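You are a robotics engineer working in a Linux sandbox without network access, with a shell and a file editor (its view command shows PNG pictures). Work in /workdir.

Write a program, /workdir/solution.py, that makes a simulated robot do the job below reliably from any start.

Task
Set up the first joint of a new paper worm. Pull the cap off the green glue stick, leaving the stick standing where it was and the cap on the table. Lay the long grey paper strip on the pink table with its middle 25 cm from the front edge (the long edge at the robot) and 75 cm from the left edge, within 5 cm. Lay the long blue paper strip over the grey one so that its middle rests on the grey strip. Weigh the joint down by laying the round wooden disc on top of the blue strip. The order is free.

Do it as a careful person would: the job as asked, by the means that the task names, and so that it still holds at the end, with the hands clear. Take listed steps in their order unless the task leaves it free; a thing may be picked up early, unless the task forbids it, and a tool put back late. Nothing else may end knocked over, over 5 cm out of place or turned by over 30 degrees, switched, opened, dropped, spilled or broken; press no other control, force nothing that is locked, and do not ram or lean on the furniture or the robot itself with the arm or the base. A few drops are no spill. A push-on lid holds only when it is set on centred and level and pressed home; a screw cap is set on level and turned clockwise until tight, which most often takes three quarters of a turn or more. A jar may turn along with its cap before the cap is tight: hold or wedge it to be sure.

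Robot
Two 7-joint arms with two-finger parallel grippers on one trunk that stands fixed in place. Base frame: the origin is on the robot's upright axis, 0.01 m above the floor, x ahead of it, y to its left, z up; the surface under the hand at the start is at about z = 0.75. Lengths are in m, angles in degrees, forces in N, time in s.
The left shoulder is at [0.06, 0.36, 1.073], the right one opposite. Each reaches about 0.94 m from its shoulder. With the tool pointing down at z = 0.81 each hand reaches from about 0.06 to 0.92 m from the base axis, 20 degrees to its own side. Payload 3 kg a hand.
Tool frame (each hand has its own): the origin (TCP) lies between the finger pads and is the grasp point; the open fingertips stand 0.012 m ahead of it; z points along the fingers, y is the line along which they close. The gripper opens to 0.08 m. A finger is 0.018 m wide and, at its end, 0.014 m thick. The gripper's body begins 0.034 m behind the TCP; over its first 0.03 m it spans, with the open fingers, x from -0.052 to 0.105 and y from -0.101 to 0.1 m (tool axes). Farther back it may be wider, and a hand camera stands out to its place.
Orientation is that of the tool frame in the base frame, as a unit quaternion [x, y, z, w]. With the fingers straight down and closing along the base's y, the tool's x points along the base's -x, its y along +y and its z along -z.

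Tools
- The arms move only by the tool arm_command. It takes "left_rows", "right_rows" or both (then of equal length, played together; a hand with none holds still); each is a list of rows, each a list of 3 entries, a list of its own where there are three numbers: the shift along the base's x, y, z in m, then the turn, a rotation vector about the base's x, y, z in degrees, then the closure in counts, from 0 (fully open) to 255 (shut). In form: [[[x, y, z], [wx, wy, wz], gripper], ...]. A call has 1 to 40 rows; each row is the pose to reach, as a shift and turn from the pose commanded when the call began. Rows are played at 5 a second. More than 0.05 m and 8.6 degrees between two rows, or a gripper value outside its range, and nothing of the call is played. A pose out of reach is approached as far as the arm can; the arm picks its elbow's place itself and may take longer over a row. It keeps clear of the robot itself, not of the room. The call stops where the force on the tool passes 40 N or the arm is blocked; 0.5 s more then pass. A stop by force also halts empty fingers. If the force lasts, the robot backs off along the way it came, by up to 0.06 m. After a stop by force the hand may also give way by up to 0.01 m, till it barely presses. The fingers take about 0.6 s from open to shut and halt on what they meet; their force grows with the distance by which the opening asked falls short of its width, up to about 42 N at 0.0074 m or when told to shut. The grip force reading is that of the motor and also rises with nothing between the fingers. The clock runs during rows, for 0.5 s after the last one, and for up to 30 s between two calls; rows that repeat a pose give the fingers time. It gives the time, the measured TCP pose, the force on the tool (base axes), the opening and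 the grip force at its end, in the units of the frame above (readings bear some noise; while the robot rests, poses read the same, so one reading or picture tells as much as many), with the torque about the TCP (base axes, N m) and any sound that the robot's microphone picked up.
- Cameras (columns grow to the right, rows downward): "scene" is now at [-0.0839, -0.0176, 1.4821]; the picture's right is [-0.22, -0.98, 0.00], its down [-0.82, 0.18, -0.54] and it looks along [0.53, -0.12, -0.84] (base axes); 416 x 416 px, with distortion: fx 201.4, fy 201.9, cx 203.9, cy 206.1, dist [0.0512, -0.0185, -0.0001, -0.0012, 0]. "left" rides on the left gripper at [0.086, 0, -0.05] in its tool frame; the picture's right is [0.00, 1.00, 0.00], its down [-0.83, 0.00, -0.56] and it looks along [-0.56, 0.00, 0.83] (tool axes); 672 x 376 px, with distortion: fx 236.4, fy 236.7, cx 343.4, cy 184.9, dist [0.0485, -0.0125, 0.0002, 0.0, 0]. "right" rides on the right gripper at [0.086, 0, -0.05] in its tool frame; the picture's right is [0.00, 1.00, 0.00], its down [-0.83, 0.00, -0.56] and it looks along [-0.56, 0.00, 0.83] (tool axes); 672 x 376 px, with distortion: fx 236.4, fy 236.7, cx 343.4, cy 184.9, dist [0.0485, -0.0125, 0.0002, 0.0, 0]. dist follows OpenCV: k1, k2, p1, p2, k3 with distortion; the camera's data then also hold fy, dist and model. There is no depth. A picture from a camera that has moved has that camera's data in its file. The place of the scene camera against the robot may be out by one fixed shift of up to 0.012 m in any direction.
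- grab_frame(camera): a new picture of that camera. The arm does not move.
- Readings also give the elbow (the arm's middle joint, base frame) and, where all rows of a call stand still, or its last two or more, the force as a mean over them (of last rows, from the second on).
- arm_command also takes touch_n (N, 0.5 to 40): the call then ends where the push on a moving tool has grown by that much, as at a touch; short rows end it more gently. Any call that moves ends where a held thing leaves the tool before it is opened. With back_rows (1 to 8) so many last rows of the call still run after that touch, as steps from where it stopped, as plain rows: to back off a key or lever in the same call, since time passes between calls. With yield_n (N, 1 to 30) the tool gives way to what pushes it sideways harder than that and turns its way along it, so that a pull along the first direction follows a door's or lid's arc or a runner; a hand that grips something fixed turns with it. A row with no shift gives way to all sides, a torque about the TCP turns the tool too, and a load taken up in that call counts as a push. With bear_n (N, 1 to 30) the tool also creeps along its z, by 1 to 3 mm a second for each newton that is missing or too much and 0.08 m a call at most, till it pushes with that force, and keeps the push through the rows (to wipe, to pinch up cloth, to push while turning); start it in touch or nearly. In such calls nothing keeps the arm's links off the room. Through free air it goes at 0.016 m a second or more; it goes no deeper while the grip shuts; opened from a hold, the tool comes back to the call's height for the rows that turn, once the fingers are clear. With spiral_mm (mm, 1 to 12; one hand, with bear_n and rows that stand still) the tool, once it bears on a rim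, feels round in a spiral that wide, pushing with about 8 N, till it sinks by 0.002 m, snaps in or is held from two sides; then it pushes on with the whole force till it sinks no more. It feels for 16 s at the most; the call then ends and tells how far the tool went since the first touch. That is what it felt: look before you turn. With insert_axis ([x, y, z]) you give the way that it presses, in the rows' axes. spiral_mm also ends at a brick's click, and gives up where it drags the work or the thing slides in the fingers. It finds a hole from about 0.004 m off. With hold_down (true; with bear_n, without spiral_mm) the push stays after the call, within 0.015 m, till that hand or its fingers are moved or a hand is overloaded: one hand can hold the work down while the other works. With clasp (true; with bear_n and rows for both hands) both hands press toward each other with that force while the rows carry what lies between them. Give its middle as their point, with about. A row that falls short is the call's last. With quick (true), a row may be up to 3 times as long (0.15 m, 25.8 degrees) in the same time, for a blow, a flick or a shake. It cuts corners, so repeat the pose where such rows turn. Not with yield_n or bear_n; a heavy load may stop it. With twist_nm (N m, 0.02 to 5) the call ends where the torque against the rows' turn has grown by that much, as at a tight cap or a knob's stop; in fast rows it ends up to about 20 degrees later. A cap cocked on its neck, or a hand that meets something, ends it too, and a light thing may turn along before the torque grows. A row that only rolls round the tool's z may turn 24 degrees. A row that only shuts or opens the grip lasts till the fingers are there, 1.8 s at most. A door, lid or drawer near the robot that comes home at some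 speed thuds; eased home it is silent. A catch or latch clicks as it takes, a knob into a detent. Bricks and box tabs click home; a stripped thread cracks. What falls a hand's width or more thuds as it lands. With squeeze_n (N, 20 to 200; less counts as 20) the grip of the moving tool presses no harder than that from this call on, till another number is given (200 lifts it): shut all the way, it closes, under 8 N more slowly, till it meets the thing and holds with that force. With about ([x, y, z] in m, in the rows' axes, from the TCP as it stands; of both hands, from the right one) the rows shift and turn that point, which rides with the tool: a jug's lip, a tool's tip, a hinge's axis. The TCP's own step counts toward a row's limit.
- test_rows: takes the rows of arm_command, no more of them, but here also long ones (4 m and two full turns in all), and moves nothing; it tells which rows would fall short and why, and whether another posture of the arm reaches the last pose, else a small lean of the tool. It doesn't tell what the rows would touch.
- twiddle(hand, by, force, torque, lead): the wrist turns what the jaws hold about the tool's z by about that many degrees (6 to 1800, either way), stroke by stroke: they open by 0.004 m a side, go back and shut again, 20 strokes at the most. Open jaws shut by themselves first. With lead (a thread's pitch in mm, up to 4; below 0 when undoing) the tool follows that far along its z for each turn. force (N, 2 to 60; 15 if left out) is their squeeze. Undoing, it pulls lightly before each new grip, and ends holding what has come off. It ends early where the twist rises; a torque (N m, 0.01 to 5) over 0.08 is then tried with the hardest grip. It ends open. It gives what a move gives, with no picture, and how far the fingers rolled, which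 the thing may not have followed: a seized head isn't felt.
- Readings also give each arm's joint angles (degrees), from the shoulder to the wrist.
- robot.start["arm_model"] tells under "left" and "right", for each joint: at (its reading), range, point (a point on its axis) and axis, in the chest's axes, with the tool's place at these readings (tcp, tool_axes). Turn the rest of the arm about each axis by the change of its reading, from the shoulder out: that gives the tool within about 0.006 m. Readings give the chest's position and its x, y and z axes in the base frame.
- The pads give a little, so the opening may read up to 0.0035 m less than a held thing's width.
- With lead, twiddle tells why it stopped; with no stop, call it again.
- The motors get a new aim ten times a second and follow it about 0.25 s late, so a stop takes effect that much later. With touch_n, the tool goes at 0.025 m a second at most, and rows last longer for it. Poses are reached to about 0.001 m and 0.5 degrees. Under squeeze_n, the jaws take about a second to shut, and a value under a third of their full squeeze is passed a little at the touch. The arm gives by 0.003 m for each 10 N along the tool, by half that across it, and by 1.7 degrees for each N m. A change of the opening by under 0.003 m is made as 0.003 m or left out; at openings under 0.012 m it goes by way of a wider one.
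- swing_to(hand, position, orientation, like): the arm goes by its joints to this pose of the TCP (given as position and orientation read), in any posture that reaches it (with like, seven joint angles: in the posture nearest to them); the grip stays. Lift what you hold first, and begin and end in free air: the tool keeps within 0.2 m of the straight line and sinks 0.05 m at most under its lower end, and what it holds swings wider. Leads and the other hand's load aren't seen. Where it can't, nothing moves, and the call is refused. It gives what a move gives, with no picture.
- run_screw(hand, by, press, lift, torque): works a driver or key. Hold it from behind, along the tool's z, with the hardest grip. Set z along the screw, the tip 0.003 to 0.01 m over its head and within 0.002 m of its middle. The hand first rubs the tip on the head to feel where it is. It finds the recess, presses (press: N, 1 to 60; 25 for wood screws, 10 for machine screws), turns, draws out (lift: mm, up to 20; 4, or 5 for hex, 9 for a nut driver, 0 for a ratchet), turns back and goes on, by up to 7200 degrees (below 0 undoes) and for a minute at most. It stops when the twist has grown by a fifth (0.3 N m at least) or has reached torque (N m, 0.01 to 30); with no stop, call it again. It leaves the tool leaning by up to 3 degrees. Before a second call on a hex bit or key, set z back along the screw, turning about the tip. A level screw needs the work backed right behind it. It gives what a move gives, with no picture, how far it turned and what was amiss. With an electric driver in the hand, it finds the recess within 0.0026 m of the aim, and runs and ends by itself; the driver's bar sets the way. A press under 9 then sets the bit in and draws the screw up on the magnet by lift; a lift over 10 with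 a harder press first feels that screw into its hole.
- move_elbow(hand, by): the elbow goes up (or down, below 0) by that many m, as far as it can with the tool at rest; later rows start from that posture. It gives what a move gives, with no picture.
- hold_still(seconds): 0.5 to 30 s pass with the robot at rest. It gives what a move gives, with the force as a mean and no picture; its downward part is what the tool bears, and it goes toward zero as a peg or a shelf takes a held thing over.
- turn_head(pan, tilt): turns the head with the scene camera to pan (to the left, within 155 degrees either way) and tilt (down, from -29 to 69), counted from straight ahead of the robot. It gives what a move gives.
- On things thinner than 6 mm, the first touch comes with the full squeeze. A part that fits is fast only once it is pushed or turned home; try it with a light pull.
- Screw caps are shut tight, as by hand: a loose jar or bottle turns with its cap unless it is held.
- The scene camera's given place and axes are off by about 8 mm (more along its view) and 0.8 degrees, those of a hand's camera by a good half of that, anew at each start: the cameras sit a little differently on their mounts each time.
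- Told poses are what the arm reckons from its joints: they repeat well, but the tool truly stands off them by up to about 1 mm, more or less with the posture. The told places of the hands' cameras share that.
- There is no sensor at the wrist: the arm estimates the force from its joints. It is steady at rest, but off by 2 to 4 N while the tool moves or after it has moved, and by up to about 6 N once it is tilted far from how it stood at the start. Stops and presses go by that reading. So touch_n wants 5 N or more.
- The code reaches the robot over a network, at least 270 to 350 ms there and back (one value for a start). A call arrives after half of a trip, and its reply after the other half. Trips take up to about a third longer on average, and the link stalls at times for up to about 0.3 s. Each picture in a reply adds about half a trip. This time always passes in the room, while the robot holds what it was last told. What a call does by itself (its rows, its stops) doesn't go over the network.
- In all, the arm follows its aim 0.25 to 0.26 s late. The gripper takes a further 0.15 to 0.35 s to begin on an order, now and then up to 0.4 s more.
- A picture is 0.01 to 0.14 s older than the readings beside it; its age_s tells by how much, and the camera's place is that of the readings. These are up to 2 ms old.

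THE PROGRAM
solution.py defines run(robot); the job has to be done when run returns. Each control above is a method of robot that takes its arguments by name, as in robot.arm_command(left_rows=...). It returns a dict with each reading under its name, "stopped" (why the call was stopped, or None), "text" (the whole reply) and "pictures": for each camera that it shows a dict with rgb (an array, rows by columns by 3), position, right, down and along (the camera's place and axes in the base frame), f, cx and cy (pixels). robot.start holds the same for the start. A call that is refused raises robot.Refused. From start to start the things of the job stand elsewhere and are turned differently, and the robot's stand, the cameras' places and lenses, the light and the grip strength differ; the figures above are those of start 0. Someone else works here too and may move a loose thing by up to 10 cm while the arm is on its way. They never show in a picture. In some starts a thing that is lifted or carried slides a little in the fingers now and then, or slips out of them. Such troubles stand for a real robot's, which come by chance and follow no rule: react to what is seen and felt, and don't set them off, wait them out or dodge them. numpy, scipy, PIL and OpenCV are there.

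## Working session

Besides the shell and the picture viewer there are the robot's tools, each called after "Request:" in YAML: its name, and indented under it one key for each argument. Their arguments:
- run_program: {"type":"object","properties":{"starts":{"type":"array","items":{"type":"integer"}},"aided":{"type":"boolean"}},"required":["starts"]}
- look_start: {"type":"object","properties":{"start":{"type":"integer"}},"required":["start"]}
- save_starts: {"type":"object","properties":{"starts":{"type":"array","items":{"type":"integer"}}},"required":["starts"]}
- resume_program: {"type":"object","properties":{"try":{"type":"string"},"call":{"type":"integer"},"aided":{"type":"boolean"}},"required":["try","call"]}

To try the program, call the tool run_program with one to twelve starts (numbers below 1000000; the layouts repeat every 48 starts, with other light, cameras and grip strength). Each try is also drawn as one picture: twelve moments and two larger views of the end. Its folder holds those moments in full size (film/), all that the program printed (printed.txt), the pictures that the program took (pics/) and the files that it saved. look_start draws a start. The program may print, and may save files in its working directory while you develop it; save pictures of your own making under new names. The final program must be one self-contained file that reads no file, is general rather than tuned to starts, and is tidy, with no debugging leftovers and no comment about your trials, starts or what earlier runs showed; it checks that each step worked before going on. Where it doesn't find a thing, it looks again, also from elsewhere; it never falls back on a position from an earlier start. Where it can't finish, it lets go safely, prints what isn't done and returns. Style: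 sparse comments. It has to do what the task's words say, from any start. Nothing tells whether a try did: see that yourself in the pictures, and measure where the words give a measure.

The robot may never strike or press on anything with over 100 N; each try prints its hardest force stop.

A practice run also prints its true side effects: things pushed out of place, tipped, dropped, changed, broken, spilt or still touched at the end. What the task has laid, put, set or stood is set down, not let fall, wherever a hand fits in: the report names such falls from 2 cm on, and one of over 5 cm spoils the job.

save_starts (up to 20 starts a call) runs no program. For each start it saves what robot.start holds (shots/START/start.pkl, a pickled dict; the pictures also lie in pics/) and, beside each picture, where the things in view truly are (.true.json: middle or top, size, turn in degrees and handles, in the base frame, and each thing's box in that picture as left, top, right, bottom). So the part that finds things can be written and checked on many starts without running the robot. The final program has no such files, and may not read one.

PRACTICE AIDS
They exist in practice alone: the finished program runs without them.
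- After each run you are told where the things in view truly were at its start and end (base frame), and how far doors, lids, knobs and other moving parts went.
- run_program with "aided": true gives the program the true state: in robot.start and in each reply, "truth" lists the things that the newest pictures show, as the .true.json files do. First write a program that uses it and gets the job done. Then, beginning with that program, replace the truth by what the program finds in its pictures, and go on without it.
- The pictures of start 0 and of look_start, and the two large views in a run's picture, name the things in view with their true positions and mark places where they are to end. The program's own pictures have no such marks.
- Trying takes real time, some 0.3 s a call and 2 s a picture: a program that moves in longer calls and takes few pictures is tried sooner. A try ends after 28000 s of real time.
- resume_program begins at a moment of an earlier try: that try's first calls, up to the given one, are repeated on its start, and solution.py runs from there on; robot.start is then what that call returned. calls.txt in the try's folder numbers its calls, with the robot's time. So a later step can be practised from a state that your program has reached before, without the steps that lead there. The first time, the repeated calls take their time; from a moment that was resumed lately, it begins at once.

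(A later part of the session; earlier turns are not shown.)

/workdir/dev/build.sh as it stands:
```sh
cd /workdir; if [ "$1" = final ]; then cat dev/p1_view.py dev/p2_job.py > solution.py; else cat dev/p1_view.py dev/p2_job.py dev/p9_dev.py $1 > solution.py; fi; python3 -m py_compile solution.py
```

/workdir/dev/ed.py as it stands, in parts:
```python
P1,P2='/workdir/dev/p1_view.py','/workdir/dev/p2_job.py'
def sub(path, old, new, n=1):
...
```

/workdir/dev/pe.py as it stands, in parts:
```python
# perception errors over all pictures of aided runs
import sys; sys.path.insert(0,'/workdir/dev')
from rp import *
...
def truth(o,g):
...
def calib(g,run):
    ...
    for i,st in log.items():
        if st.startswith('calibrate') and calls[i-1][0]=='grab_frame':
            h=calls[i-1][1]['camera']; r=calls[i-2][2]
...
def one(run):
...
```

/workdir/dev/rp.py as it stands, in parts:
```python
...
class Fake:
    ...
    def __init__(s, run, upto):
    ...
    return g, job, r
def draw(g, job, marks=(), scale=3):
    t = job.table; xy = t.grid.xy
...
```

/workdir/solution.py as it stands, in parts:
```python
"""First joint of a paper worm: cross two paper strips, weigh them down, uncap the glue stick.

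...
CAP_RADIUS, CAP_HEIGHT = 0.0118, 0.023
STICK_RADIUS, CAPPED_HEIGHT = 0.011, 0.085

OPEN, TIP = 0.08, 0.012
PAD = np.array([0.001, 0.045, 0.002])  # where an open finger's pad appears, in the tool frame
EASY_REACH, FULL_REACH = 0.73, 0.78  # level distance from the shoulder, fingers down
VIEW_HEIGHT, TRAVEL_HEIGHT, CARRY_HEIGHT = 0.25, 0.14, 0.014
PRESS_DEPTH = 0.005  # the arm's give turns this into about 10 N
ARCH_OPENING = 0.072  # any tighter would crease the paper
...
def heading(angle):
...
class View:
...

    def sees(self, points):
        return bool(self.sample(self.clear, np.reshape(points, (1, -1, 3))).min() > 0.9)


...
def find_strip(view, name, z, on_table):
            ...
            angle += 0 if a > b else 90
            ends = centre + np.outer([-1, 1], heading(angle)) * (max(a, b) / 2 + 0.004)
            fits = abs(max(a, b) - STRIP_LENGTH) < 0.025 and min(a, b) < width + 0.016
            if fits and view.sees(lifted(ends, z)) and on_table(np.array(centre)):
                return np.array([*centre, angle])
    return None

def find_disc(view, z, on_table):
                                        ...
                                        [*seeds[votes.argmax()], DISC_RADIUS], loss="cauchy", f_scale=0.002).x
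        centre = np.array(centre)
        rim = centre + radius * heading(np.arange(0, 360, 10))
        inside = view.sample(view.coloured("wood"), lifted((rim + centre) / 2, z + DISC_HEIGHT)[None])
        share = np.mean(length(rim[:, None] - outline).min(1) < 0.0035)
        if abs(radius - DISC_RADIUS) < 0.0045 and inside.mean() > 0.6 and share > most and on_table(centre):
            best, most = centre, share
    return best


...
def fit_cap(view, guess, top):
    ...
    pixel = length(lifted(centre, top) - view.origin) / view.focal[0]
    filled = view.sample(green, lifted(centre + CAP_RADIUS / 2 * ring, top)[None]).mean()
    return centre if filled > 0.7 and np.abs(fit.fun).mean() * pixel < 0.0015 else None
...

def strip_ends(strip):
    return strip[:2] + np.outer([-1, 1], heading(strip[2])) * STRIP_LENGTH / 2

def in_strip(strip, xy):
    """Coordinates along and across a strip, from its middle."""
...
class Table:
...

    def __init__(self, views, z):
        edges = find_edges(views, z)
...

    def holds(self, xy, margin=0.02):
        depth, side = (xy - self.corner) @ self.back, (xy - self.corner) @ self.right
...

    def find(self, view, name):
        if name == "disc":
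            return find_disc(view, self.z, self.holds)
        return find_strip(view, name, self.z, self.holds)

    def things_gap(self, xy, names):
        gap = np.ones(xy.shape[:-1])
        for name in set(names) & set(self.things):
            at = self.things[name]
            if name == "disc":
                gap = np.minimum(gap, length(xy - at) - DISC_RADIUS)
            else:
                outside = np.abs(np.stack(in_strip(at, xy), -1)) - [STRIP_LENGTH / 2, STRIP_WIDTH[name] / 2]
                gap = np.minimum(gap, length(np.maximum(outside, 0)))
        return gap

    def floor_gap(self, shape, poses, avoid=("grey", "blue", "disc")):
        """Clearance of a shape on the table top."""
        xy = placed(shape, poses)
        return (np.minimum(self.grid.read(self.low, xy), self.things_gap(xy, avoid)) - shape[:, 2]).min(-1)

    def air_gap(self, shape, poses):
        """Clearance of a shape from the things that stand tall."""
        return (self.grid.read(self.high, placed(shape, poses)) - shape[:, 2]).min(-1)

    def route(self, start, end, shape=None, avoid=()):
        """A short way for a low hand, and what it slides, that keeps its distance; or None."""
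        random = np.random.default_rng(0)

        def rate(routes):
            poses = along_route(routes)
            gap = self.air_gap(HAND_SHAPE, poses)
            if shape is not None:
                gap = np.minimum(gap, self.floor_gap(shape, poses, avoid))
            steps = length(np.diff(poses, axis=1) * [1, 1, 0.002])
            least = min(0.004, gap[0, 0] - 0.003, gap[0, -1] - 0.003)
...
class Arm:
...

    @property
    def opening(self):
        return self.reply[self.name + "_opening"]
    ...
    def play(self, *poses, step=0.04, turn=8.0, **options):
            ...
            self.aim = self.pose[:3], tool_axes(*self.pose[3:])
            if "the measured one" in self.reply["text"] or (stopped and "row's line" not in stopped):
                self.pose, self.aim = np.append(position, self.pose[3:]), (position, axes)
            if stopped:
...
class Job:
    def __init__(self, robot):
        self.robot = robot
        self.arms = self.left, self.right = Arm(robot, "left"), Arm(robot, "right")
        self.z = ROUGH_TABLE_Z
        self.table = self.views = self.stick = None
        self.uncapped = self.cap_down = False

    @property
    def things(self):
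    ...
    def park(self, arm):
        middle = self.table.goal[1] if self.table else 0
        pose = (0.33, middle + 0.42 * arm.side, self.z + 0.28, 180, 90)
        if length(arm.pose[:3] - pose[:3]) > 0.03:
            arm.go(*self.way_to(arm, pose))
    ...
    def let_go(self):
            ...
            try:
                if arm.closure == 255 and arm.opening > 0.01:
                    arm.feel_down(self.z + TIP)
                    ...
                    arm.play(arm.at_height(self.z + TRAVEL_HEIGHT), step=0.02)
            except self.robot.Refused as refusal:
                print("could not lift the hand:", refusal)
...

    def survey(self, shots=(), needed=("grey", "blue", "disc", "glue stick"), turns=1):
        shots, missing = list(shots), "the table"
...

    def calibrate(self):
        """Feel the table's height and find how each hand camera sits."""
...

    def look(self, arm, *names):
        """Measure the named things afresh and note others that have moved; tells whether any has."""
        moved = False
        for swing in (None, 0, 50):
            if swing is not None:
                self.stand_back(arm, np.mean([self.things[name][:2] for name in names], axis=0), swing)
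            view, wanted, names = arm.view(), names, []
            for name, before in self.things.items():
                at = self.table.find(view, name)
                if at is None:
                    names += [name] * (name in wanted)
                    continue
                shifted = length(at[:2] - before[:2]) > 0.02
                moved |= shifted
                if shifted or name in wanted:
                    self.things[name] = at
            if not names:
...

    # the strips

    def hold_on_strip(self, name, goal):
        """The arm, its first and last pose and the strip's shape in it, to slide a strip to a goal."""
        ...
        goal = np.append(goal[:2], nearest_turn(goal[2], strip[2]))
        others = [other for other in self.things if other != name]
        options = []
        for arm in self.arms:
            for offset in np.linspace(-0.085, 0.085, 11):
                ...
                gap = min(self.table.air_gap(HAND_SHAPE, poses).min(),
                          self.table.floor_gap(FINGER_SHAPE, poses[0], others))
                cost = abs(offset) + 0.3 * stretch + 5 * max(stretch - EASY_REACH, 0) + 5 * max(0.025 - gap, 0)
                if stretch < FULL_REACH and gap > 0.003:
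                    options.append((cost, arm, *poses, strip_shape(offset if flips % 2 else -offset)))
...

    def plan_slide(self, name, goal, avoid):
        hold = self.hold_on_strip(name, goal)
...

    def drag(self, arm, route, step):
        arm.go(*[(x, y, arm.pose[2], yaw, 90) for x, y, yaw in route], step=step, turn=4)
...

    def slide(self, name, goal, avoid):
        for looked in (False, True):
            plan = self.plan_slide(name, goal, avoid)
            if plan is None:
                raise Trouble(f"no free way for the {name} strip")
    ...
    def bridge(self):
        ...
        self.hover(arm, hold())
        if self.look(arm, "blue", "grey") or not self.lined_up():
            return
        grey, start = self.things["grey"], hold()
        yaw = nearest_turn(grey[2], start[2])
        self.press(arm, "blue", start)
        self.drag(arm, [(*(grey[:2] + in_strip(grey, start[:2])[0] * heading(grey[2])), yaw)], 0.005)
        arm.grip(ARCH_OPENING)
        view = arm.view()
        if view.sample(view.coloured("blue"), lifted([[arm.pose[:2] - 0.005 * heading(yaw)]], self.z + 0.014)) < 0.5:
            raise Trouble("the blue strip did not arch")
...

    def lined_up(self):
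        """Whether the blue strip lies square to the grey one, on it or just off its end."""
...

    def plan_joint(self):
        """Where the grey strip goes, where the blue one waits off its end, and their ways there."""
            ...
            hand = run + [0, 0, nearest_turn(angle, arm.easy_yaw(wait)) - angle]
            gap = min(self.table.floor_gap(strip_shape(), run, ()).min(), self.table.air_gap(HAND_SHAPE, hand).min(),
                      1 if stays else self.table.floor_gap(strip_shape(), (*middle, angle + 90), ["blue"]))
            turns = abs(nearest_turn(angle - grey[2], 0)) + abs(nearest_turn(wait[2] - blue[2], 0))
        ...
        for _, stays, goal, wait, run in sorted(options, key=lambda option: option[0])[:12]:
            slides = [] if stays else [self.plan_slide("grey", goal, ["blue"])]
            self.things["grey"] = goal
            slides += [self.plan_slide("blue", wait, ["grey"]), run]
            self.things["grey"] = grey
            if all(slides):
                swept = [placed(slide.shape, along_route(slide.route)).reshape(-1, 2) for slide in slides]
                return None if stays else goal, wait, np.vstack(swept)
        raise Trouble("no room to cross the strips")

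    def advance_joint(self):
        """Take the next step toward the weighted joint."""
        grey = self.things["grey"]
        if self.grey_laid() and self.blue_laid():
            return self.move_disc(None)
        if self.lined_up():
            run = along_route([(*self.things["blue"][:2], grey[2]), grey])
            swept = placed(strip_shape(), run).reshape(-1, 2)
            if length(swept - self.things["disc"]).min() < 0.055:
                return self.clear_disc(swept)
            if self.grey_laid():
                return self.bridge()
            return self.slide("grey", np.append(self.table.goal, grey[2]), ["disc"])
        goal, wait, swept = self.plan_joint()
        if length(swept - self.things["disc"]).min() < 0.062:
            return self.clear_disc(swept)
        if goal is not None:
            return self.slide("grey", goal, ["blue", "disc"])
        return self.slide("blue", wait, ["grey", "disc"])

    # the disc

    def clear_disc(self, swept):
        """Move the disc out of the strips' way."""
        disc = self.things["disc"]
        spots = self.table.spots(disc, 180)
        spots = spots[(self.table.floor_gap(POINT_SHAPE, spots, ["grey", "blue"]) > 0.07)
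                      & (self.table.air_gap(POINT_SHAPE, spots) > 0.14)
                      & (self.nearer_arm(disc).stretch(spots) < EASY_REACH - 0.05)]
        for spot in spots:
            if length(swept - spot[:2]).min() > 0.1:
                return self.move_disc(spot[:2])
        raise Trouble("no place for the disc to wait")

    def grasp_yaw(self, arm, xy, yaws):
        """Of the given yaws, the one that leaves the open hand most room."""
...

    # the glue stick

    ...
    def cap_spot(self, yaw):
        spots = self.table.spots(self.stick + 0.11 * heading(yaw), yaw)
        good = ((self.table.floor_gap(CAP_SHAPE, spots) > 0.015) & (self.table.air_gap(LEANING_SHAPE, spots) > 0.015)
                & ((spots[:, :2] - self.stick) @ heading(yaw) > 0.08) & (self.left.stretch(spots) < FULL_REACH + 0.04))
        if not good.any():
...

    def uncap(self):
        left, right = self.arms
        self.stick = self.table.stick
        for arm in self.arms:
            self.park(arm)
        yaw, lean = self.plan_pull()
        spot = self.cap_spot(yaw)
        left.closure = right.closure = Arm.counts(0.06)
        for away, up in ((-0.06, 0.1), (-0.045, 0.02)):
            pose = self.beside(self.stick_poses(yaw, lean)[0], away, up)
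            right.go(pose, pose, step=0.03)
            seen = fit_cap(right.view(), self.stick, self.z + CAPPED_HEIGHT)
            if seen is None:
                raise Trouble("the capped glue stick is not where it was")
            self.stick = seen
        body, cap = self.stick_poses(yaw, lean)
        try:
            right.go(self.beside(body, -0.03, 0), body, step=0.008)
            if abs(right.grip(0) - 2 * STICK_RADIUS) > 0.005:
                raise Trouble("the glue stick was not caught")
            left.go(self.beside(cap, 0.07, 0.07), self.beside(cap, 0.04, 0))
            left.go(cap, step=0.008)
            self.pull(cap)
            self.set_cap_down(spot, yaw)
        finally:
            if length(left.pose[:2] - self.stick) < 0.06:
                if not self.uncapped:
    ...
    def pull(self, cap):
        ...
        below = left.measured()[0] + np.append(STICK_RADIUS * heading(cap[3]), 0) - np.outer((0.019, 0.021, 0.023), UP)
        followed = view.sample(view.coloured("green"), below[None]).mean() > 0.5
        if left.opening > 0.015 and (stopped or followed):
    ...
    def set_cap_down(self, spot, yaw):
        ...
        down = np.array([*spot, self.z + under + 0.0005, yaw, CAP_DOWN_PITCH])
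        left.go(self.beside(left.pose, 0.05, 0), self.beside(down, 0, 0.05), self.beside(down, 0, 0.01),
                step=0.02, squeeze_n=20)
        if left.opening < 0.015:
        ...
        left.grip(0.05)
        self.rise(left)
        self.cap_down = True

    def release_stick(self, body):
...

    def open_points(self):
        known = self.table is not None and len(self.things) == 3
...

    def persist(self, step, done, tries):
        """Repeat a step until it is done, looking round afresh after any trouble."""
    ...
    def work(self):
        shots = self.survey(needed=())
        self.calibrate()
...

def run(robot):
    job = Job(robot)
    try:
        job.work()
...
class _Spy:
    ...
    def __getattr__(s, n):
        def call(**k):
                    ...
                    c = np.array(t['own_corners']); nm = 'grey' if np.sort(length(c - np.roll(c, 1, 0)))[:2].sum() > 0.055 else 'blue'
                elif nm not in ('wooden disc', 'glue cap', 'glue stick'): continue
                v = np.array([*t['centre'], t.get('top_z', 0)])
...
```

View /workdir/v/a.png

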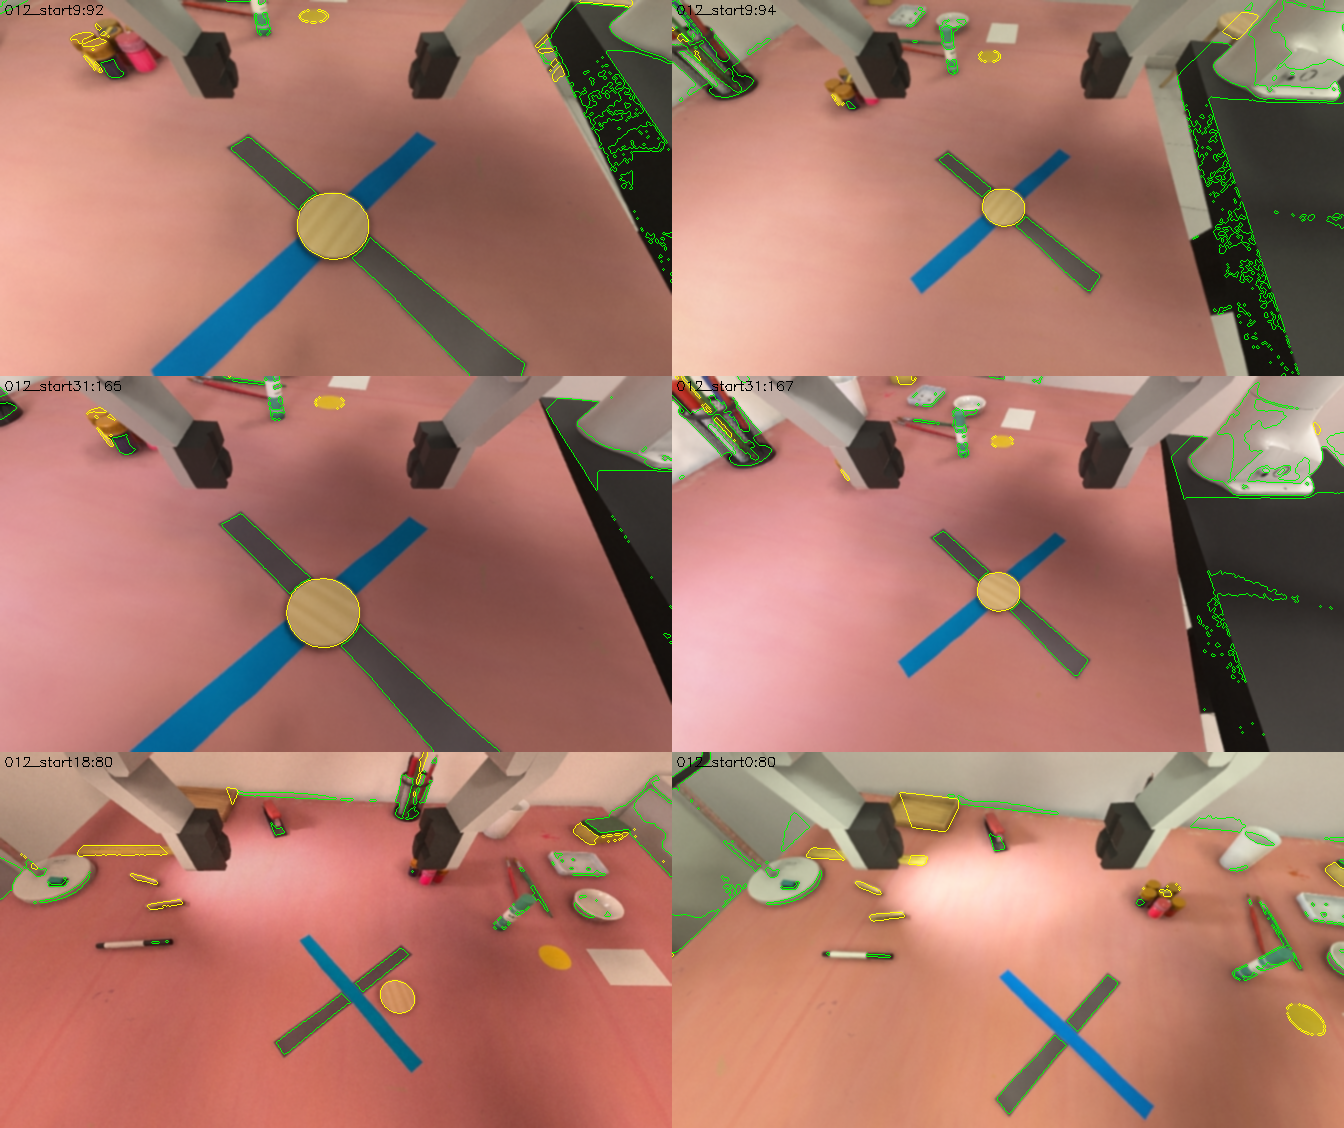

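```bash
cd /workdir && python3 - <<'EOF'
import sys,re; sys.path.insert(0,'dev')
from ed import *
def between(path,a,b,new):
    s=open(path).read(); i=s.index(a); j=s.index(b,i); open(path,'w').write(s[:i]+new+s[j:])
open('dev/ed.py','a').write('''def between(path,a,b,new):
    s=open(path).read(); i=s.index(a); j=s.index(b,i); open(path,'w').write(s[:i]+new+s[j:])
''')
# ---- perception
sub(P1,"""    def sees(self, points):
        return bool(self.sample(self.clear, np.reshape(points, (1, -1, 3))).min() > 0.9)
""","""    def share(self, mask, points):
        \"\"\"The share of the points that appear within the mask.\"\"\"
        return self.sample(mask, np.reshape(points, (1, -1, 3))).mean()

    def overlooks(self, xy, z):
        \"\"\"Whether a place is seen steeply enough to tell flat things from standing ones.\"\"\"
        return length(xy - self.origin[:2]) < 1.8 * (self.origin[2] - z)
""")
sub(P1,"""            ends = centre + np.outer([-1, 1], heading(angle)) * (max(a, b) / 2 + 0.004)
            fits = abs(max(a, b) - STRIP_LENGTH) < 0.025 and min(a, b) < width + 0.016
            if fits and view.sees(lifted(ends, z)) and on_table(np.array(centre)):
                return np.array([*centre, angle])
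""","""            centre = np.array(centre)
            ends = centre + np.outer([-1, 1], heading(angle)) * (max(a, b) / 2 + 0.004)
            fits = abs(max(a, b) - STRIP_LENGTH) < 0.025 and min(a, b) < width + 0.016
            whole = view.share(view.clear, lifted(ends, z)) > 0.95
            if fits and whole and view.overlooks(centre, z) and on_table(centre):
                return np.append(centre, angle)
""")
sub(P1,"""        inside = view.sample(view.coloured("wood"), lifted((rim + centre) / 2, z + DISC_HEIGHT)[None])
        share = np.mean(length(rim[:, None] - outline).min(1) < 0.0035)
        if abs(radius - DISC_RADIUS) < 0.0045 and inside.mean() > 0.6 and share > most and on_table(centre):
            best, most = centre, share
    return best
""","""        filled = view.share(view.coloured("wood"), lifted((rim + centre) / 2, z + DISC_HEIGHT))
        traced = np.mean(length(rim[:, None] - outline).min(1) < 0.0035)
        fits = abs(radius - DISC_RADIUS) < 0.0045 and filled > 0.6
        if fits and traced > most and view.overlooks(centre, z) and on_table(centre):
            best, most = centre, traced
    return best


def find_loose_cap(view, z, stick, on_table):
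    \"\"\"The stubby green thing nearest to the stick, whichever way up it lies.\"\"\"
    green = view.coloured("green").astype(np.uint8)
    girth = stick + (STICK_RADIUS + 0.008) * heading(np.arange(0, 360, 30))
    outline = view.project(np.vstack([lifted(girth, z), lifted(girth, z + CAPPED_HEIGHT)]))
    cv2.fillConvexPoly(green, cv2.convexHull(outline.astype(np.int32)), 0)
    found = []
    for part in blobs(green, 40):
        hull = cv2.convexHull(np.argwhere(part)[:, ::-1].astype(np.int32))[:, 0]
        rays = view.rays(hull)
        rays /= length(rays)[:, None]
        centre = view.on_plane((hull.min(0) + hull.max(0)) / 2, z + CAP_RADIUS)[0]
        toward = lifted(centre, z + CAP_RADIUS) - view.origin
        across = np.linalg.svd(toward[None])[2][1:]
        short, long = sorted(cv2.minAreaRect((length(toward) * rays @ across.T).astype(np.float32))[1])
        if short > 0.013 and 0.017 < long < 0.038 and view.overlooks(centre, z) and on_table(centre):
            found.append(centre)
    found = [centre for centre in found if length(centre - stick) < 0.7]
    return min(found, key=lambda centre: length(centre - stick), default=None)
""")
sub(P1,"view.sample(green, lifted(centre + CAP_RADIUS / 2 * ring, top)[None]).mean()","view.share(green, lifted(centre + CAP_RADIUS / 2 * ring, top))")
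sub(P1,"STICK_RADIUS, CAPPED_HEIGHT = 0.011, 0.085\n","STICK_RADIUS, CAPPED_HEIGHT = 0.011, 0.085\nRADIUS = {\"disc\": DISC_RADIUS, \"cap\": CAP_RADIUS}\nJOINT = (\"grey\", \"blue\", \"disc\")\n")

# ---- table
between(P2,"    def __init__(self, views, z):","    def holds(",'''    def __init__(self, views, z, open_stick=None):
        edges = find_edges(views, z)
        if edges is None:
            raise Trouble("the table's edges are not in sight")
        self.z = z
        self.corner, self.back, self.right = edges
        self.goal = self.corner + FROM_FRONT * self.back + FROM_LEFT * self.right
        self.grid = Grid((0.05, -0.95), (1.25, 1.05), 0.004)
        self.stick = find_stick(views, self.grid, z, self.holds) if open_stick is None else open_stick

        # the best view has the last word, so that neighbours share one camera's error
        names = JOINT + ("cap",) * (open_stick is not None)
        sightings = [(view, self.find_all(view, names)) for view in views]
        self.things, self.blue_under = {}, False
        for view, found in sorted(sightings, key=self.merit):
            self.note(view, found)

        # a place is free if any camera sees bare table through it
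        xy = self.grid.xy
        low, *above, top = (np.max([view.sample(view.table, lifted(xy, z + h)) for view in views], axis=0) > 0.5
                            for h in (0, 0.012, 0.022, 0.032, 0.055))
        low |= self.things_gap(xy, self.things) < 0.012
        low = morph(low, cv2.MORPH_CLOSE, 1) & self.holds(xy, 0)
        high = np.any(above, axis=0) | low | ((xy - self.corner) @ self.back < 0.05)
        high = morph(high, cv2.MORPH_CLOSE, 3) & morph(high | top, cv2.MORPH_CLOSE, 1)
        stick = np.zeros_like(low) if self.stick is None else length(xy - self.stick) < CAP_RADIUS
        self.stick_stands = (stick & ~top).any()
        self.low, self.high = self.grid.distance(low & ~stick), self.grid.distance(high & ~stick)

    def merit(self, sighting):
        view, found = sighting
        return len(found.keys() & JOINT), -length(lifted(self.goal, self.z) - view.origin)

''')
between(P2,"    def find(self, view, name):","    def air_gap(",'''    def find(self, view, name):
        if name == "disc":
            return find_disc(view, self.z, self.holds)
        if name == "cap":
            return find_loose_cap(view, self.z, self.stick, self.holds)
        return find_strip(view, name, self.z, self.holds)

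    def find_all(self, view, names):
        found = {name: self.find(view, name) for name in names}
        return {name: at for name, at in found.items() if at is not None}

    def note(self, view, found):
        self.things.update(found)
        if "blue" in found:
            line = lifted(midline(found["blue"], 0.12), self.z + 0.001)
            self.blue_under = view.share(view.coloured("grey"), line) > 0.06

    def things_gap(self, xy, names):
        gap = np.ones(xy.shape[:-1])
        for name in self.things.keys() & names:
            at = self.things[name]
            if name in RADIUS:
                gap = np.minimum(gap, length(xy - at) - RADIUS[name])
            else:
                outside = np.abs(np.stack(in_strip(at, xy), -1)) - [STRIP_LENGTH / 2, STRIP_WIDTH[name] / 2]
                gap = np.minimum(gap, length(np.maximum(outside, 0)))
        return gap

    def floor_gap(self, shape, poses, ignore=()):
        """Clearance of a shape on the table top."""
        xy = placed(shape, poses)
        gap = np.minimum(self.grid.read(self.low, xy), self.things_gap(xy, self.things.keys() - ignore))
        return (gap - shape[:, 2]).min(-1)

''')
between(P2,"def strip_ends(strip):","def in_strip(",'''def midline(strip, reach):
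    return strip[:2] + np.outer(np.linspace(-reach, reach, 61), heading(strip[2]))


''')
sub(P2,"def route(self, start, end, shape=None, avoid=()):","def route(self, start, end, shape=None, ignore=()):")
sub(P2,"self.floor_gap(shape, poses, avoid))","self.floor_gap(shape, poses, ignore))")

# ---- arm
sub(P2,"""            if "the measured one" in self.reply["text"] or (stopped and "row's line" not in stopped):
""","""            slack = 0.0025 if position[2] > ROUGH_TABLE_Z + 0.06 else 0.012
            astray = length(position - self.aim[0]) > slack or np.abs(axes - self.aim[1]).max() > 10 * slack
            if astray or (stopped and "row's line" not in stopped):
""")

# ---- job
between(P2,"    def __init__(self, robot):\n        self.robot = robot\n        self.arms","    @property\n    def things",'''    def __init__(self, robot):
        self.robot = robot
        self.arms = self.left, self.right = Arm(robot, "left"), Arm(robot, "right")
        self.z = ROUGH_TABLE_Z
        self.table = self.stick = None
        self.uncapped = False

''')
sub(P2,"""        middle = self.table.goal[1] if self.table else 0
        pose = (0.33, middle + 0.42 * arm.side, self.z + 0.28, 180, 90)
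""","""        pose = (0.33, self.table.goal[1] + (0.42 if arm is self.left else -0.66), self.z + 0.28, 180, 90)
""")
between(P2,"                if arm.closure == 255 and arm.opening > 0.01:","            except self.robot.Refused as refusal",'''                if arm.closure == 255 and arm.grip(0, 20) > 0.01:
                    self.put_down(arm)
                if arm.pose[2] < self.z + TRAVEL_HEIGHT - 0.005:
                    arm.play(arm.at_height(arm.height + 0.012), step=0.006)
                    arm.closure = 0
                    arm.play(arm.at_height(self.z + TRAVEL_HEIGHT), step=0.02)
''')
between(P2,"    def survey(self","    def calibrate(",'''    def survey(self, shots=(), turns=1, rough=False):
        """Map the table and find the things, with more turns round it while one is missing."""
        shots, missing = list(shots), ["the table"]
        for turn in range(3):
            if turn or not shots:
                shots += self.tour(turn)
            if turn + 1 < turns:
                continue
            try:
                self.table = Table([arm.view(shot) for arm, shot in shots], self.z,
                                   self.stick if self.uncapped else None)
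            except Trouble:
                continue
            missing = [name for name in JOINT + ("cap",) * self.uncapped if name not in self.things]
            missing += ["glue stick"] * (self.table.stick is None)
            if rough or not missing:
                return shots
        if self.table is None:
            raise Trouble("the table was not found")
        print("not found:", ", ".join(missing))
        return shots

''')
between(P2,"    def look(self, arm, *names):","    # the strips",'''    def look(self, arm, *names):
        """Measure the named things afresh and note others that have moved; tells whether any has."""
        before, missing = dict(self.things), set(names)
        for swing in (None, 0, 50)[len(names) > 1:]:
            if swing is not None:
                self.stand_back(arm, np.mean([self.things[name][:2] for name in names], axis=0), swing)
            view = arm.view()
            found = self.table.find_all(view, before)
            self.table.note(view, {name: at for name, at in found.items()
                                   if name in names or length(at[:2] - before[name][:2]) > 0.02})
            missing -= found.keys()
            if not missing:
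                return any(length(self.things[name][:2] - at[:2]) > 0.02 for name, at in before.items())
        raise Trouble("lost sight of: " + ", ".join(missing))

''')
between(P2,"        others = [other for other in self.things if other != name]\n","        options = []\n        for arm in self.arms:","")
sub(P2,"""                          self.table.floor_gap(FINGER_SHAPE, poses[0], others))
                cost = abs(offset) + 0.3 * stretch + 5 * max(stretch - EASY_REACH, 0) + 5 * max(0.025 - gap, 0)
""","""                          self.table.floor_gap(FINGER_SHAPE, poses[0], ignore))
                crossing = self.table.floor_gap(FINGER_SHAPE, along_route(poses), ignore).min() < 0.003
                cost = (abs(offset) + 0.3 * stretch + 5 * max(stretch - EASY_REACH, 0)
                        + 5 * max(0.025 - gap, 0) + 0.2 * crossing)
""")
sub(P2,"def hold_on_strip(self, name, goal):","def hold_on_strip(self, name, goal, ignore):")
between(P2,"    def plan_slide(","    def drag(",'''    def plan_slide(self, name, goal, ignore=(), over=()):
        """The ignored things will be gone by then; the strip itself may pass over some more."""
        hold = self.hold_on_strip(name, goal, [name, *ignore])
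        if hold is None:
            return None
        arm, start, end, shape = hold
        route = self.table.route(start, end, shape, [name, *ignore, *over])
        return None if route is None else Slide(arm, route, shape)

    def press(self, arm, name, pose, reach=0.025):
        """Set both open fingertips on a strip, if it is seen to reach so far each way, and bear on it."""
        above = (*pose[:2], self.z + TIP + 0.014, pose[2], 90)
        arm.go((*pose[:2], self.z + TRAVEL_HEIGHT, pose[2], 90), above, above, step=0.03)
        view = arm.view()
        if view.share(view.coloured(name) | ~view.table, lifted(midline(pose + [0, 0, 90], reach), self.z)) < 0.9:
            raise Trouble(f"the {name} strip is not under the fingers")
        for _ in range(2):
            if arm.feel_down(self.z + TIP - 0.008) and arm.height < self.z + TIP + 0.0035:
                arm.go(arm.at_height(arm.height - PRESS_DEPTH), step=0.002)
                return
        raise Trouble(f"the fingers did not come down on the {name} strip")

''')
sub(P2,"""    def slide(self, name, goal, avoid):
        for looked in (False, True):
            plan = self.plan_slide(name, goal, avoid)
""","""    def slide(self, name, goal, over=()):
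        for looked in (False, True):
            plan = self.plan_slide(name, goal, over=over)
""")
sub(P2,"""        if self.look(arm, "blue", "grey") or not self.lined_up():
""","""        if self.look(arm, "blue") or self.look(arm, "grey") or not self.lined_up():
""")
sub(P2,"""        self.press(arm, "blue", start)
""","""        self.press(arm, "blue", start, 0.135)
""")
sub(P2,"""view.sample(view.coloured("blue"), lifted([[arm.pose[:2] - 0.005 * heading(yaw)]], self.z + 0.014)) < 0.5""","""view.share(view.coloured("blue"), lifted(arm.pose[:2] - 0.005 * heading(yaw), self.z + 0.014)) < 0.5""")
between(P2,"    def lined_up(self):","    def plan_joint(",'''    def square(self):
        return abs(nearest_turn(self.things["blue"][2] - self.things["grey"][2], 90) - 90) < 15

    def lined_up(self):
        """Whether the blue strip waits square to the grey one, just off its end."""
        along, across = in_strip(self.things["grey"], self.things["blue"][:2])
        return self.square() and abs(abs(along) - RUN_UP - 0.004) < 0.02 and abs(across) < 0.02

    def crossed(self):
        """Whether the blue strip lies somewhere across and on top of the grey one."""
        grey, blue = self.things["grey"], self.things["blue"]
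        along, across = in_strip(grey, midline(blue, 0.12))
        steep = abs(nearest_turn(blue[2] - grey[2], 0)) > 45
        return steep and ((np.abs(along) < 0.14) & (np.abs(across) < 0.004)).any() and not self.table.blue_under

    def grey_laid(self):
        return length(self.things["grey"][:2] - self.table.goal) < 0.025

    def blue_laid(self):
        along, across = in_strip(self.things["grey"], self.things["blue"][:2])
        return self.crossed() and abs(along) < 0.03 and abs(across) < 0.01

    def disc_laid(self):
        return length(self.things["disc"] - self.things["blue"][:2]) < 0.009

''')
sub(P2,"self.table.floor_gap(strip_shape(), run, ()).min(), self.table.air_gap(HAND_SHAPE, hand).min(),","self.table.floor_gap(strip_shape(), run, self.things).min(),\n                      self.table.air_gap(HAND_SHAPE, hand).min(),")
sub(P2,"""(*middle, angle + 90), ["blue"]))""","""(*middle, angle + 90), ["grey", *RADIUS]))""")
sub(P2,"""self.plan_slide("grey", goal, ["blue"])""","""self.plan_slide("grey", goal, RADIUS)""")
sub(P2,"""self.plan_slide("blue", wait, ["grey"])""","""self.plan_slide("blue", wait, RADIUS)""")
between(P2,"            if all(slides):","    # the glue stick",'''            if all(slides):
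                return None if stays else goal, wait, slides
        raise Trouble("no room to cross the strips")

    def make_way(self, *slides):
        """Put aside a thing that lies where the slides pass; tells whether there was one."""
        if not all(slides):
            raise Trouble("no free way for the strips")
        swept = np.vstack([placed(slide.shape, along_route(slide.route)).reshape(-1, 2) for slide in slides])
        for name in RADIUS:
            if self.table.things_gap(swept, [name]).min() < 0.03:
                self.put_aside(name, swept)
                return True
        return False

    def advance_joint(self):
        """Take the next step toward the weighted joint."""
        if not self.joint_known():
            raise Trouble("a part of the joint is missing")
        grey, blue = self.things["grey"], self.things["blue"]
        if self.grey_laid() and self.blue_laid():
            self.carry("disc")
        elif self.crossed():
            name, other = ("blue", "grey") if self.grey_laid() else ("grey", "blue")
            goal = np.append(grey[:2] if name == "blue" else self.table.goal, self.things[name][2])
            if not self.make_way(self.plan_slide(name, goal, RADIUS, [other])):
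                self.slide(name, goal, [other])
        elif self.grey_laid() and self.lined_up():
            if not self.make_way(Slide(None, [(*blue[:2], grey[2]), grey], strip_shape())):
                self.bridge()
        else:
            goal, wait, slides = self.plan_joint()
            if not self.make_way(*slides):
                self.slide(*(("blue", wait) if goal is None else ("grey", goal)))

    # the round things

    def put_aside(self, name, swept):
        at = self.things[name]
        spots = self.table.spots(at, 180)
        spots = spots[(self.table.floor_gap(POINT_SHAPE, spots, [name]) > 0.07)
                      & (self.table.air_gap(POINT_SHAPE, spots) > 0.14)
                      & (self.nearer_arm(at).stretch(spots) < EASY_REACH - 0.05)]
        for spot in spots:
            if length(swept - spot[:2]).min() > 0.1:
                self.carry(name, spot[:2])
                return
        raise Trouble(f"no place for the {name}")

    def grasp_yaw(self, arm, name, yaws):
        """Of the given yaws, the one that leaves the open hand most room."""
        at = self.things[name]
        poses = np.column_stack([np.tile(at, (len(yaws), 1)), yaws])
        air = self.table.air_gap(HAND_SHAPE, poses)
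        floor = self.table.floor_gap(FINGER_SHAPE, poses, [name])
        merit = 3 * np.minimum(air, 0.025) + np.minimum(floor, 0.015) - 6e-5 * np.abs(yaws - arm.easy_yaw(at))
        if air[merit.argmax()] < 0.002:
            raise Trouble(f"no room for the hand at the {name}")
        return yaws[merit.argmax()]

    def carry(self, name, spot=None):
        """Carry a round thing low over the table to a spot, or with none to the blue strip's middle."""
        at = self.things[name]
        arm = self.nearer_arm(at, self.things["blue"] if spot is None else spot)
        yaws = arm.easy_yaw(at) + np.arange(-130, 131, 5)
        self.hover(arm, (*at, self.grasp_yaw(arm, name, yaws)))
        if self.look(arm, name):
            return
        yaw, blue = self.grasp_yaw(arm, name, yaws), self.things["blue"]
        if spot is None:
            easy = np.clip(yaw, *(arm.easy_yaw(blue) + np.array([-40, 40])))
            end = (*blue[:2], nearest_turn(blue[2] + 45, easy, 90))
        else:
            end = (*spot, np.clip(yaw, *(arm.easy_yaw(spot) + np.array([-80, 80]))))
        route = self.table.route((*self.things[name], yaw), end)
        if route is None:
            raise Trouble(f"no free way for the {name}")
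        self.pick(arm, name, yaw)
        arm.go(*[(x, y, arm.pose[2], angle, 90) for x, y, angle in route[1:]], step=0.02, turn=6)
        if arm.opening < 1.6 * RADIUS[name]:
            raise Trouble(f"the {name} slipped out")
        self.put_down(arm)
        self.rise(arm)
        self.look(arm, *(JOINT if spot is None else [name]))

    def pick(self, arm, name, yaw):
        at, low = self.things[name], self.z + TIP
        above = (*at, low + CARRY_HEIGHT, yaw, 90)
        arm.go((*at, self.z + TRAVEL_HEIGHT, yaw, 90), above, above, step=0.03)
        seen = self.table.find(arm.view(), name)
        if seen is None or length(seen - at) > 0.008:
            raise Trouble(f"the {name} is not between the fingers")
        arm.go((*seen, low + 0.009, yaw, 90))
        felt = arm.feel_down(low - 0.004)
        if arm.height > low + 0.004:
            raise Trouble(f"the fingers did not get down beside the {name}")
        arm.go(arm.at_height((arm.height if felt else low) + SKIM))
        if abs(arm.grip(0, 30) - 2 * RADIUS[name]) > 0.008:
            raise Trouble(f"the {name} was not caught")
        arm.go(arm.at_height(low + CARRY_HEIGHT), step=0.005)

    def put_down(self, arm):
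        arm.feel_down(self.z + TIP - 0.003)
        arm.play(arm.at_height(max(arm.height, self.z + TIP + 2 * SKIM)))
        arm.grip(min(arm.opening + 0.014, OPEN))

''')
sub(P1,"PRESS_DEPTH = 0.005 ","SKIM = 0.0014  # fingertips that touch paper drag it along\nPRESS_DEPTH = 0.005 ")
sub(P2,"self.stick + 0.11 * heading(yaw), yaw)","self.stick + 0.075 * heading(yaw), yaw)")
sub(P2,"""        good = ((self.table.floor_gap(CAP_SHAPE, spots) > 0.015) & (self.table.air_gap(LEANING_SHAPE, spots) > 0.015)
                & ((spots[:, :2] - self.stick) @ heading(yaw) > 0.08)""","""        good = ((self.table.floor_gap(CAP_SHAPE, spots) > 0.012) & (self.table.air_gap(LEANING_SHAPE, spots) > 0.012)
                & ((spots[:, :2] - self.stick) @ heading(yaw) > 0.06)""")
between(P2,"        left, right = self.arms\n        self.stick = self.table.stick","        finally:\n            if length(left.pose",'''        left, right = self.arms
        if self.table.stick is None:
            raise Trouble("the glue stick is missing")
        self.stick = self.table.stick
        for arm in self.arms:
            self.park(arm)
        yaw, lean = self.plan_pull()
        spot = self.cap_spot(yaw)
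        left.closure = right.closure = Arm.counts(0.06)
        for away, up in ((-0.06, 0.1), (-0.045, 0.02)):
            pose = self.beside(self.stick_poses(yaw, lean)[0], away, up)
            right.go(pose, pose, step=0.03)
            self.sight_stick()
        body, cap = self.stick_poses(yaw, lean)
        try:
            right.go(self.beside(body, -0.03, 0), body, step=0.008)
            self.sight_stick(0.008)
            if abs(right.grip(0) - 2 * STICK_RADIUS) > 0.005:
                raise Trouble("the glue stick was not caught")
            left.go(self.beside(cap, 0.07, 0.07), self.beside(cap, 0.04, 0))
            left.go(cap, step=0.008)
            self.pull(cap)
            self.set_cap_down(spot, yaw)
''')
sub(P2,"""    def uncap(self):
""","""    def sight_stick(self, within=0.02):
        seen = fit_cap(self.right.view(), self.stick, self.z + CAPPED_HEIGHT)
        if seen is None or length(seen - self.stick) > within:
            raise Trouble("the capped glue stick is not where it was")
        self.stick = seen

    def uncap(self):
""")
sub(P2,"""view.sample(view.coloured("green"), below[None]).mean() > 0.5""","""view.share(view.coloured("green"), below) > 0.5""")
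sub(P2,"""        left.go(self.beside(left.pose, 0.05, 0), self.beside(down, 0, 0.05), self.beside(down, 0, 0.01),
                step=0.02, squeeze_n=20)""","""        left.go(self.beside(left.pose, 0.04, -0.005), self.beside(down, 0, 0.05), self.beside(down, 0, 0.008),
                step=0.025, squeeze_n=20)""")
sub(P2,"        self.rise(left)\n        self.cap_down = True\n","        self.rise(left)\n")
between(P2,"    def open_points(self):","    def persist(",'''    def joint_known(self):
        return all(name in self.things for name in JOINT)

    def joint_done(self):
        return self.joint_known() and self.grey_laid() and self.blue_laid() and self.disc_laid()

    def cap_laid(self):
        if "cap" not in self.things:
            return False
        cap = self.things["cap"][None]
        return self.table.things_gap(cap, JOINT)[0] > 0.018 and self.table.grid.read(self.table.low, cap)[0] > 0.03

    def open_points(self):
        if self.table is None:
            return ["everything"]
        known = self.joint_known()
        checks = {"the cap is off the glue stick": self.uncapped,
                  "the glue stick stands in its place": self.table.stick_stands,
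                  "the cap is on the bare table": self.cap_laid(),
                  "the grey strip is in its place": known and self.grey_laid(),
                  "the blue strip's middle is on the grey one": known and self.blue_laid(),
                  "the disc is on the joint": known and self.disc_laid()}
        return [point for point, done in checks.items() if not done]

''')
between(P2,"        shots = self.survey(needed=())","\n\ndef run(robot)",'''        shots = self.survey(rough=True)
        self.calibrate()
        self.survey(shots)
        self.persist(self.advance_joint, self.joint_done, 6)
        self.persist(self.uncap, lambda: self.uncapped, 4)
        if "cap" not in self.things:
            self.survey()
        self.persist(lambda: self.put_aside("cap", self.stick[None]),
                     lambda: "cap" not in self.things or self.cap_laid(), 3)
        self.persist(self.advance_joint, self.joint_done, 3)
''')
sub('/workdir/dev/rp.py',"def draw(","def draw(")
EOF
sh dev/build.sh && python3 -m pyflakes solution.py 2>/dev/null | head; python3 dev/pe.py runs/012_start* | awk '{print}' | grep -E '[0-9]{3}\.[0-9] |^[0-9]'; cat > /tmp/c.py <<'EOF'
import sys; sys.path.insert(0,'/workdir/dev')
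from pe import *
g=G
for run in sys.argv[1:]:
    calls,log,sh,z=calib(g,run)
    idx=[i for i in log if calls[i-1][0]=='grab_frame' and 'tour' in log[i]][-4:]
    V=views_of(g,run,idx,sh); T={}
    for i in idx: T.update(truth(calls[i-1][2],g))
    st=np.array(T['glue stick']['centre'][:2]); t=g['Table'](V,z,st)
    print(run,t.stick_stands,t.blue_under,T['glue cap']['centre'],[None if (c:=t.find(v,'cap')) is None else ((c-T['glue cap']['centre'][:2])*1000).round() for v in V], {k:((v[:2]-T[k]['centre'][:2])*1000).round() for k,v in t.things.items() if k!='cap'})
EOF
python3 /tmp/c.py runs/012_start{1,4,9,18,31}
```

```text
runs/012_start0 80 survey/tour/snapshot disc [ 577.9 1023.5]
runs/012_start0 108 survey/tour/snapshot grey [359.1 860.4]
282 [3.1 6.8 9.2]
runs/012_start1 True False [0.61, -0.178, 0.778] [None, array([-4., -1.]), array([1., 4.]), array([-1., -0.])] {'disc': array([-1., -1.]), 'grey': array([-2.,  1.]), 'blue': array([-2., -0.])}
runs/012_start4 True False [0.493, -0.035, 0.778] [None, array([ 0., -2.]), array([-1.,  2.]), array([ 2., -3.])] {'disc': array([ 1., -2.]), 'grey': array([ 0., -3.]), 'blue': array([-0., -4.])}
runs/012_start9 True False [0.662, -0.094, 0.772] [None, array([-5., -1.]), array([-2.,  5.]), array([-1., -2.])] {'blue': array([-6., -4.]), 'disc': array([-3., -1.]), 'grey': array([-6., -2.])}
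runs/012_start18 True False [0.648, -0.104, 0.762] [None, array([-1.,  1.]), array([-1.,  6.]), array([-3., -1.])] {'disc': array([-4., -2.]), 'blue': array([-6., -2.]), 'grey': array([-5.,  0.])}
runs/012_start31 True False [0.588, -0.143, 0.777] [None, array([-4.,  2.]), array([1., 5.]), array([-2.,  2.])] {'disc': array([-6.,  2.]), 'grey': array([-7.,  1.]), 'blue': array([-7.,  1.])}
```

```bash
cd /workdir && python3 - <<'EOF'
import sys,re; sys.path.insert(0,'dev')
from ed import *
sub(P1,'''seen steeply enough to tell flat things from standing ones."""
        return length(xy - self.origin[:2]) < 1.8 * (self.origin[2] - z)''','''seen closely and steeply enough to tell what lies there."""
        return length(xy - self.origin[:2]) < min(1.8 * (self.origin[2] - z), 0.62)''')
sub(P1,"""        fits = abs(radius - DISC_RADIUS) < 0.0045 and filled > 0.6
""","""        whole = view.share(view.clear, lifted(centre + 1.15 * (rim - centre), z + DISC_HEIGHT)) > 0.92
        fits = abs(radius - DISC_RADIUS) < 0.0045 and filled > 0.6 and whole
""")
EOF
sh dev/build.sh; python3 dev/pe.py runs/012_start* | grep -E '[0-9]{3}\.[0-9] |^[0-9]'; cat > /tmp/d.py <<'EOF'
import sys; sys.path.insert(0,'/workdir/dev')
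from pe import *
g=G
for run in sys.argv[1:]:
    calls,log,sh,z=calib(g,run)
    idx=[i for i in log if calls[i-1][0]=='grab_frame' and log[i].endswith('move_disc/view/snapshot')]
    for i,v in zip(idx,views_of(g,run,idx,sh)):
        T=truth(calls[i-1][2],g); at=g['find_disc'](v,z,lambda xy:np.ones(np.shape(xy)[:-1],bool))
        print(run,i,None if at is None else ((at-T['disc']['centre'][:2])*1000).round(1))
    idx=[i for i in log if calls[i-1][0]=='grab_frame' and 'bridge/press' in log[i]]
    for i,v in zip(idx,views_of(g,run,idx,sh)):
        T=truth(calls[i-1][2],g); c=np.array(T['blue']['own_corners']); s=np.array([*T['blue']['centre'][:2],g['bearing'](c[0]-c[1])])
        print(run,i,'blue',v.share(v.coloured('blue')|~v.table,g['lifted'](g['midline'](s,0.135),z)),v.share(v.coloured('blue'),g['lifted'](g['midline'](s,0.135),z)))
EOF
python3 /tmp/d.py runs/012_start*
```

```text
267 [3.1 6.5 8.7]
runs/012_start0 49 blue 1.0 0.8360656
runs/012_start1 65 [ 0.6 -0.4]
runs/012_start1 48 blue 1.0 0.8360656
runs/012_start18 62 [3.  1.2]
runs/012_start18 85 [-1.3 -2.1]
runs/012_start18 102 [ 0.2 -3.2]
runs/012_start18 153 [ 1.7 -1.9]
runs/012_start18 170 [ 2.1 -0.7]
runs/012_start18 46 blue 1.0 1.0
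runs/012_start31 25 None
runs/012_start31 39 [0.1 1.3]
runs/012_start31 95 [0.3 0.1]
runs/012_start31 125 [ 0.8 -0.2]
runs/012_start31 154 [ 0.9 -0.2]
runs/012_start31 78 blue 1.0 0.8236584
runs/012_start4 64 [2.  0.5]
runs/012_start4 48 blue 1.0 0.8585425
runs/012_start9 25 [-0.2  0.2]
runs/012_start9 81 [1.4 1.1]
runs/012_start9 65 blue 1.0 0.9984631
```

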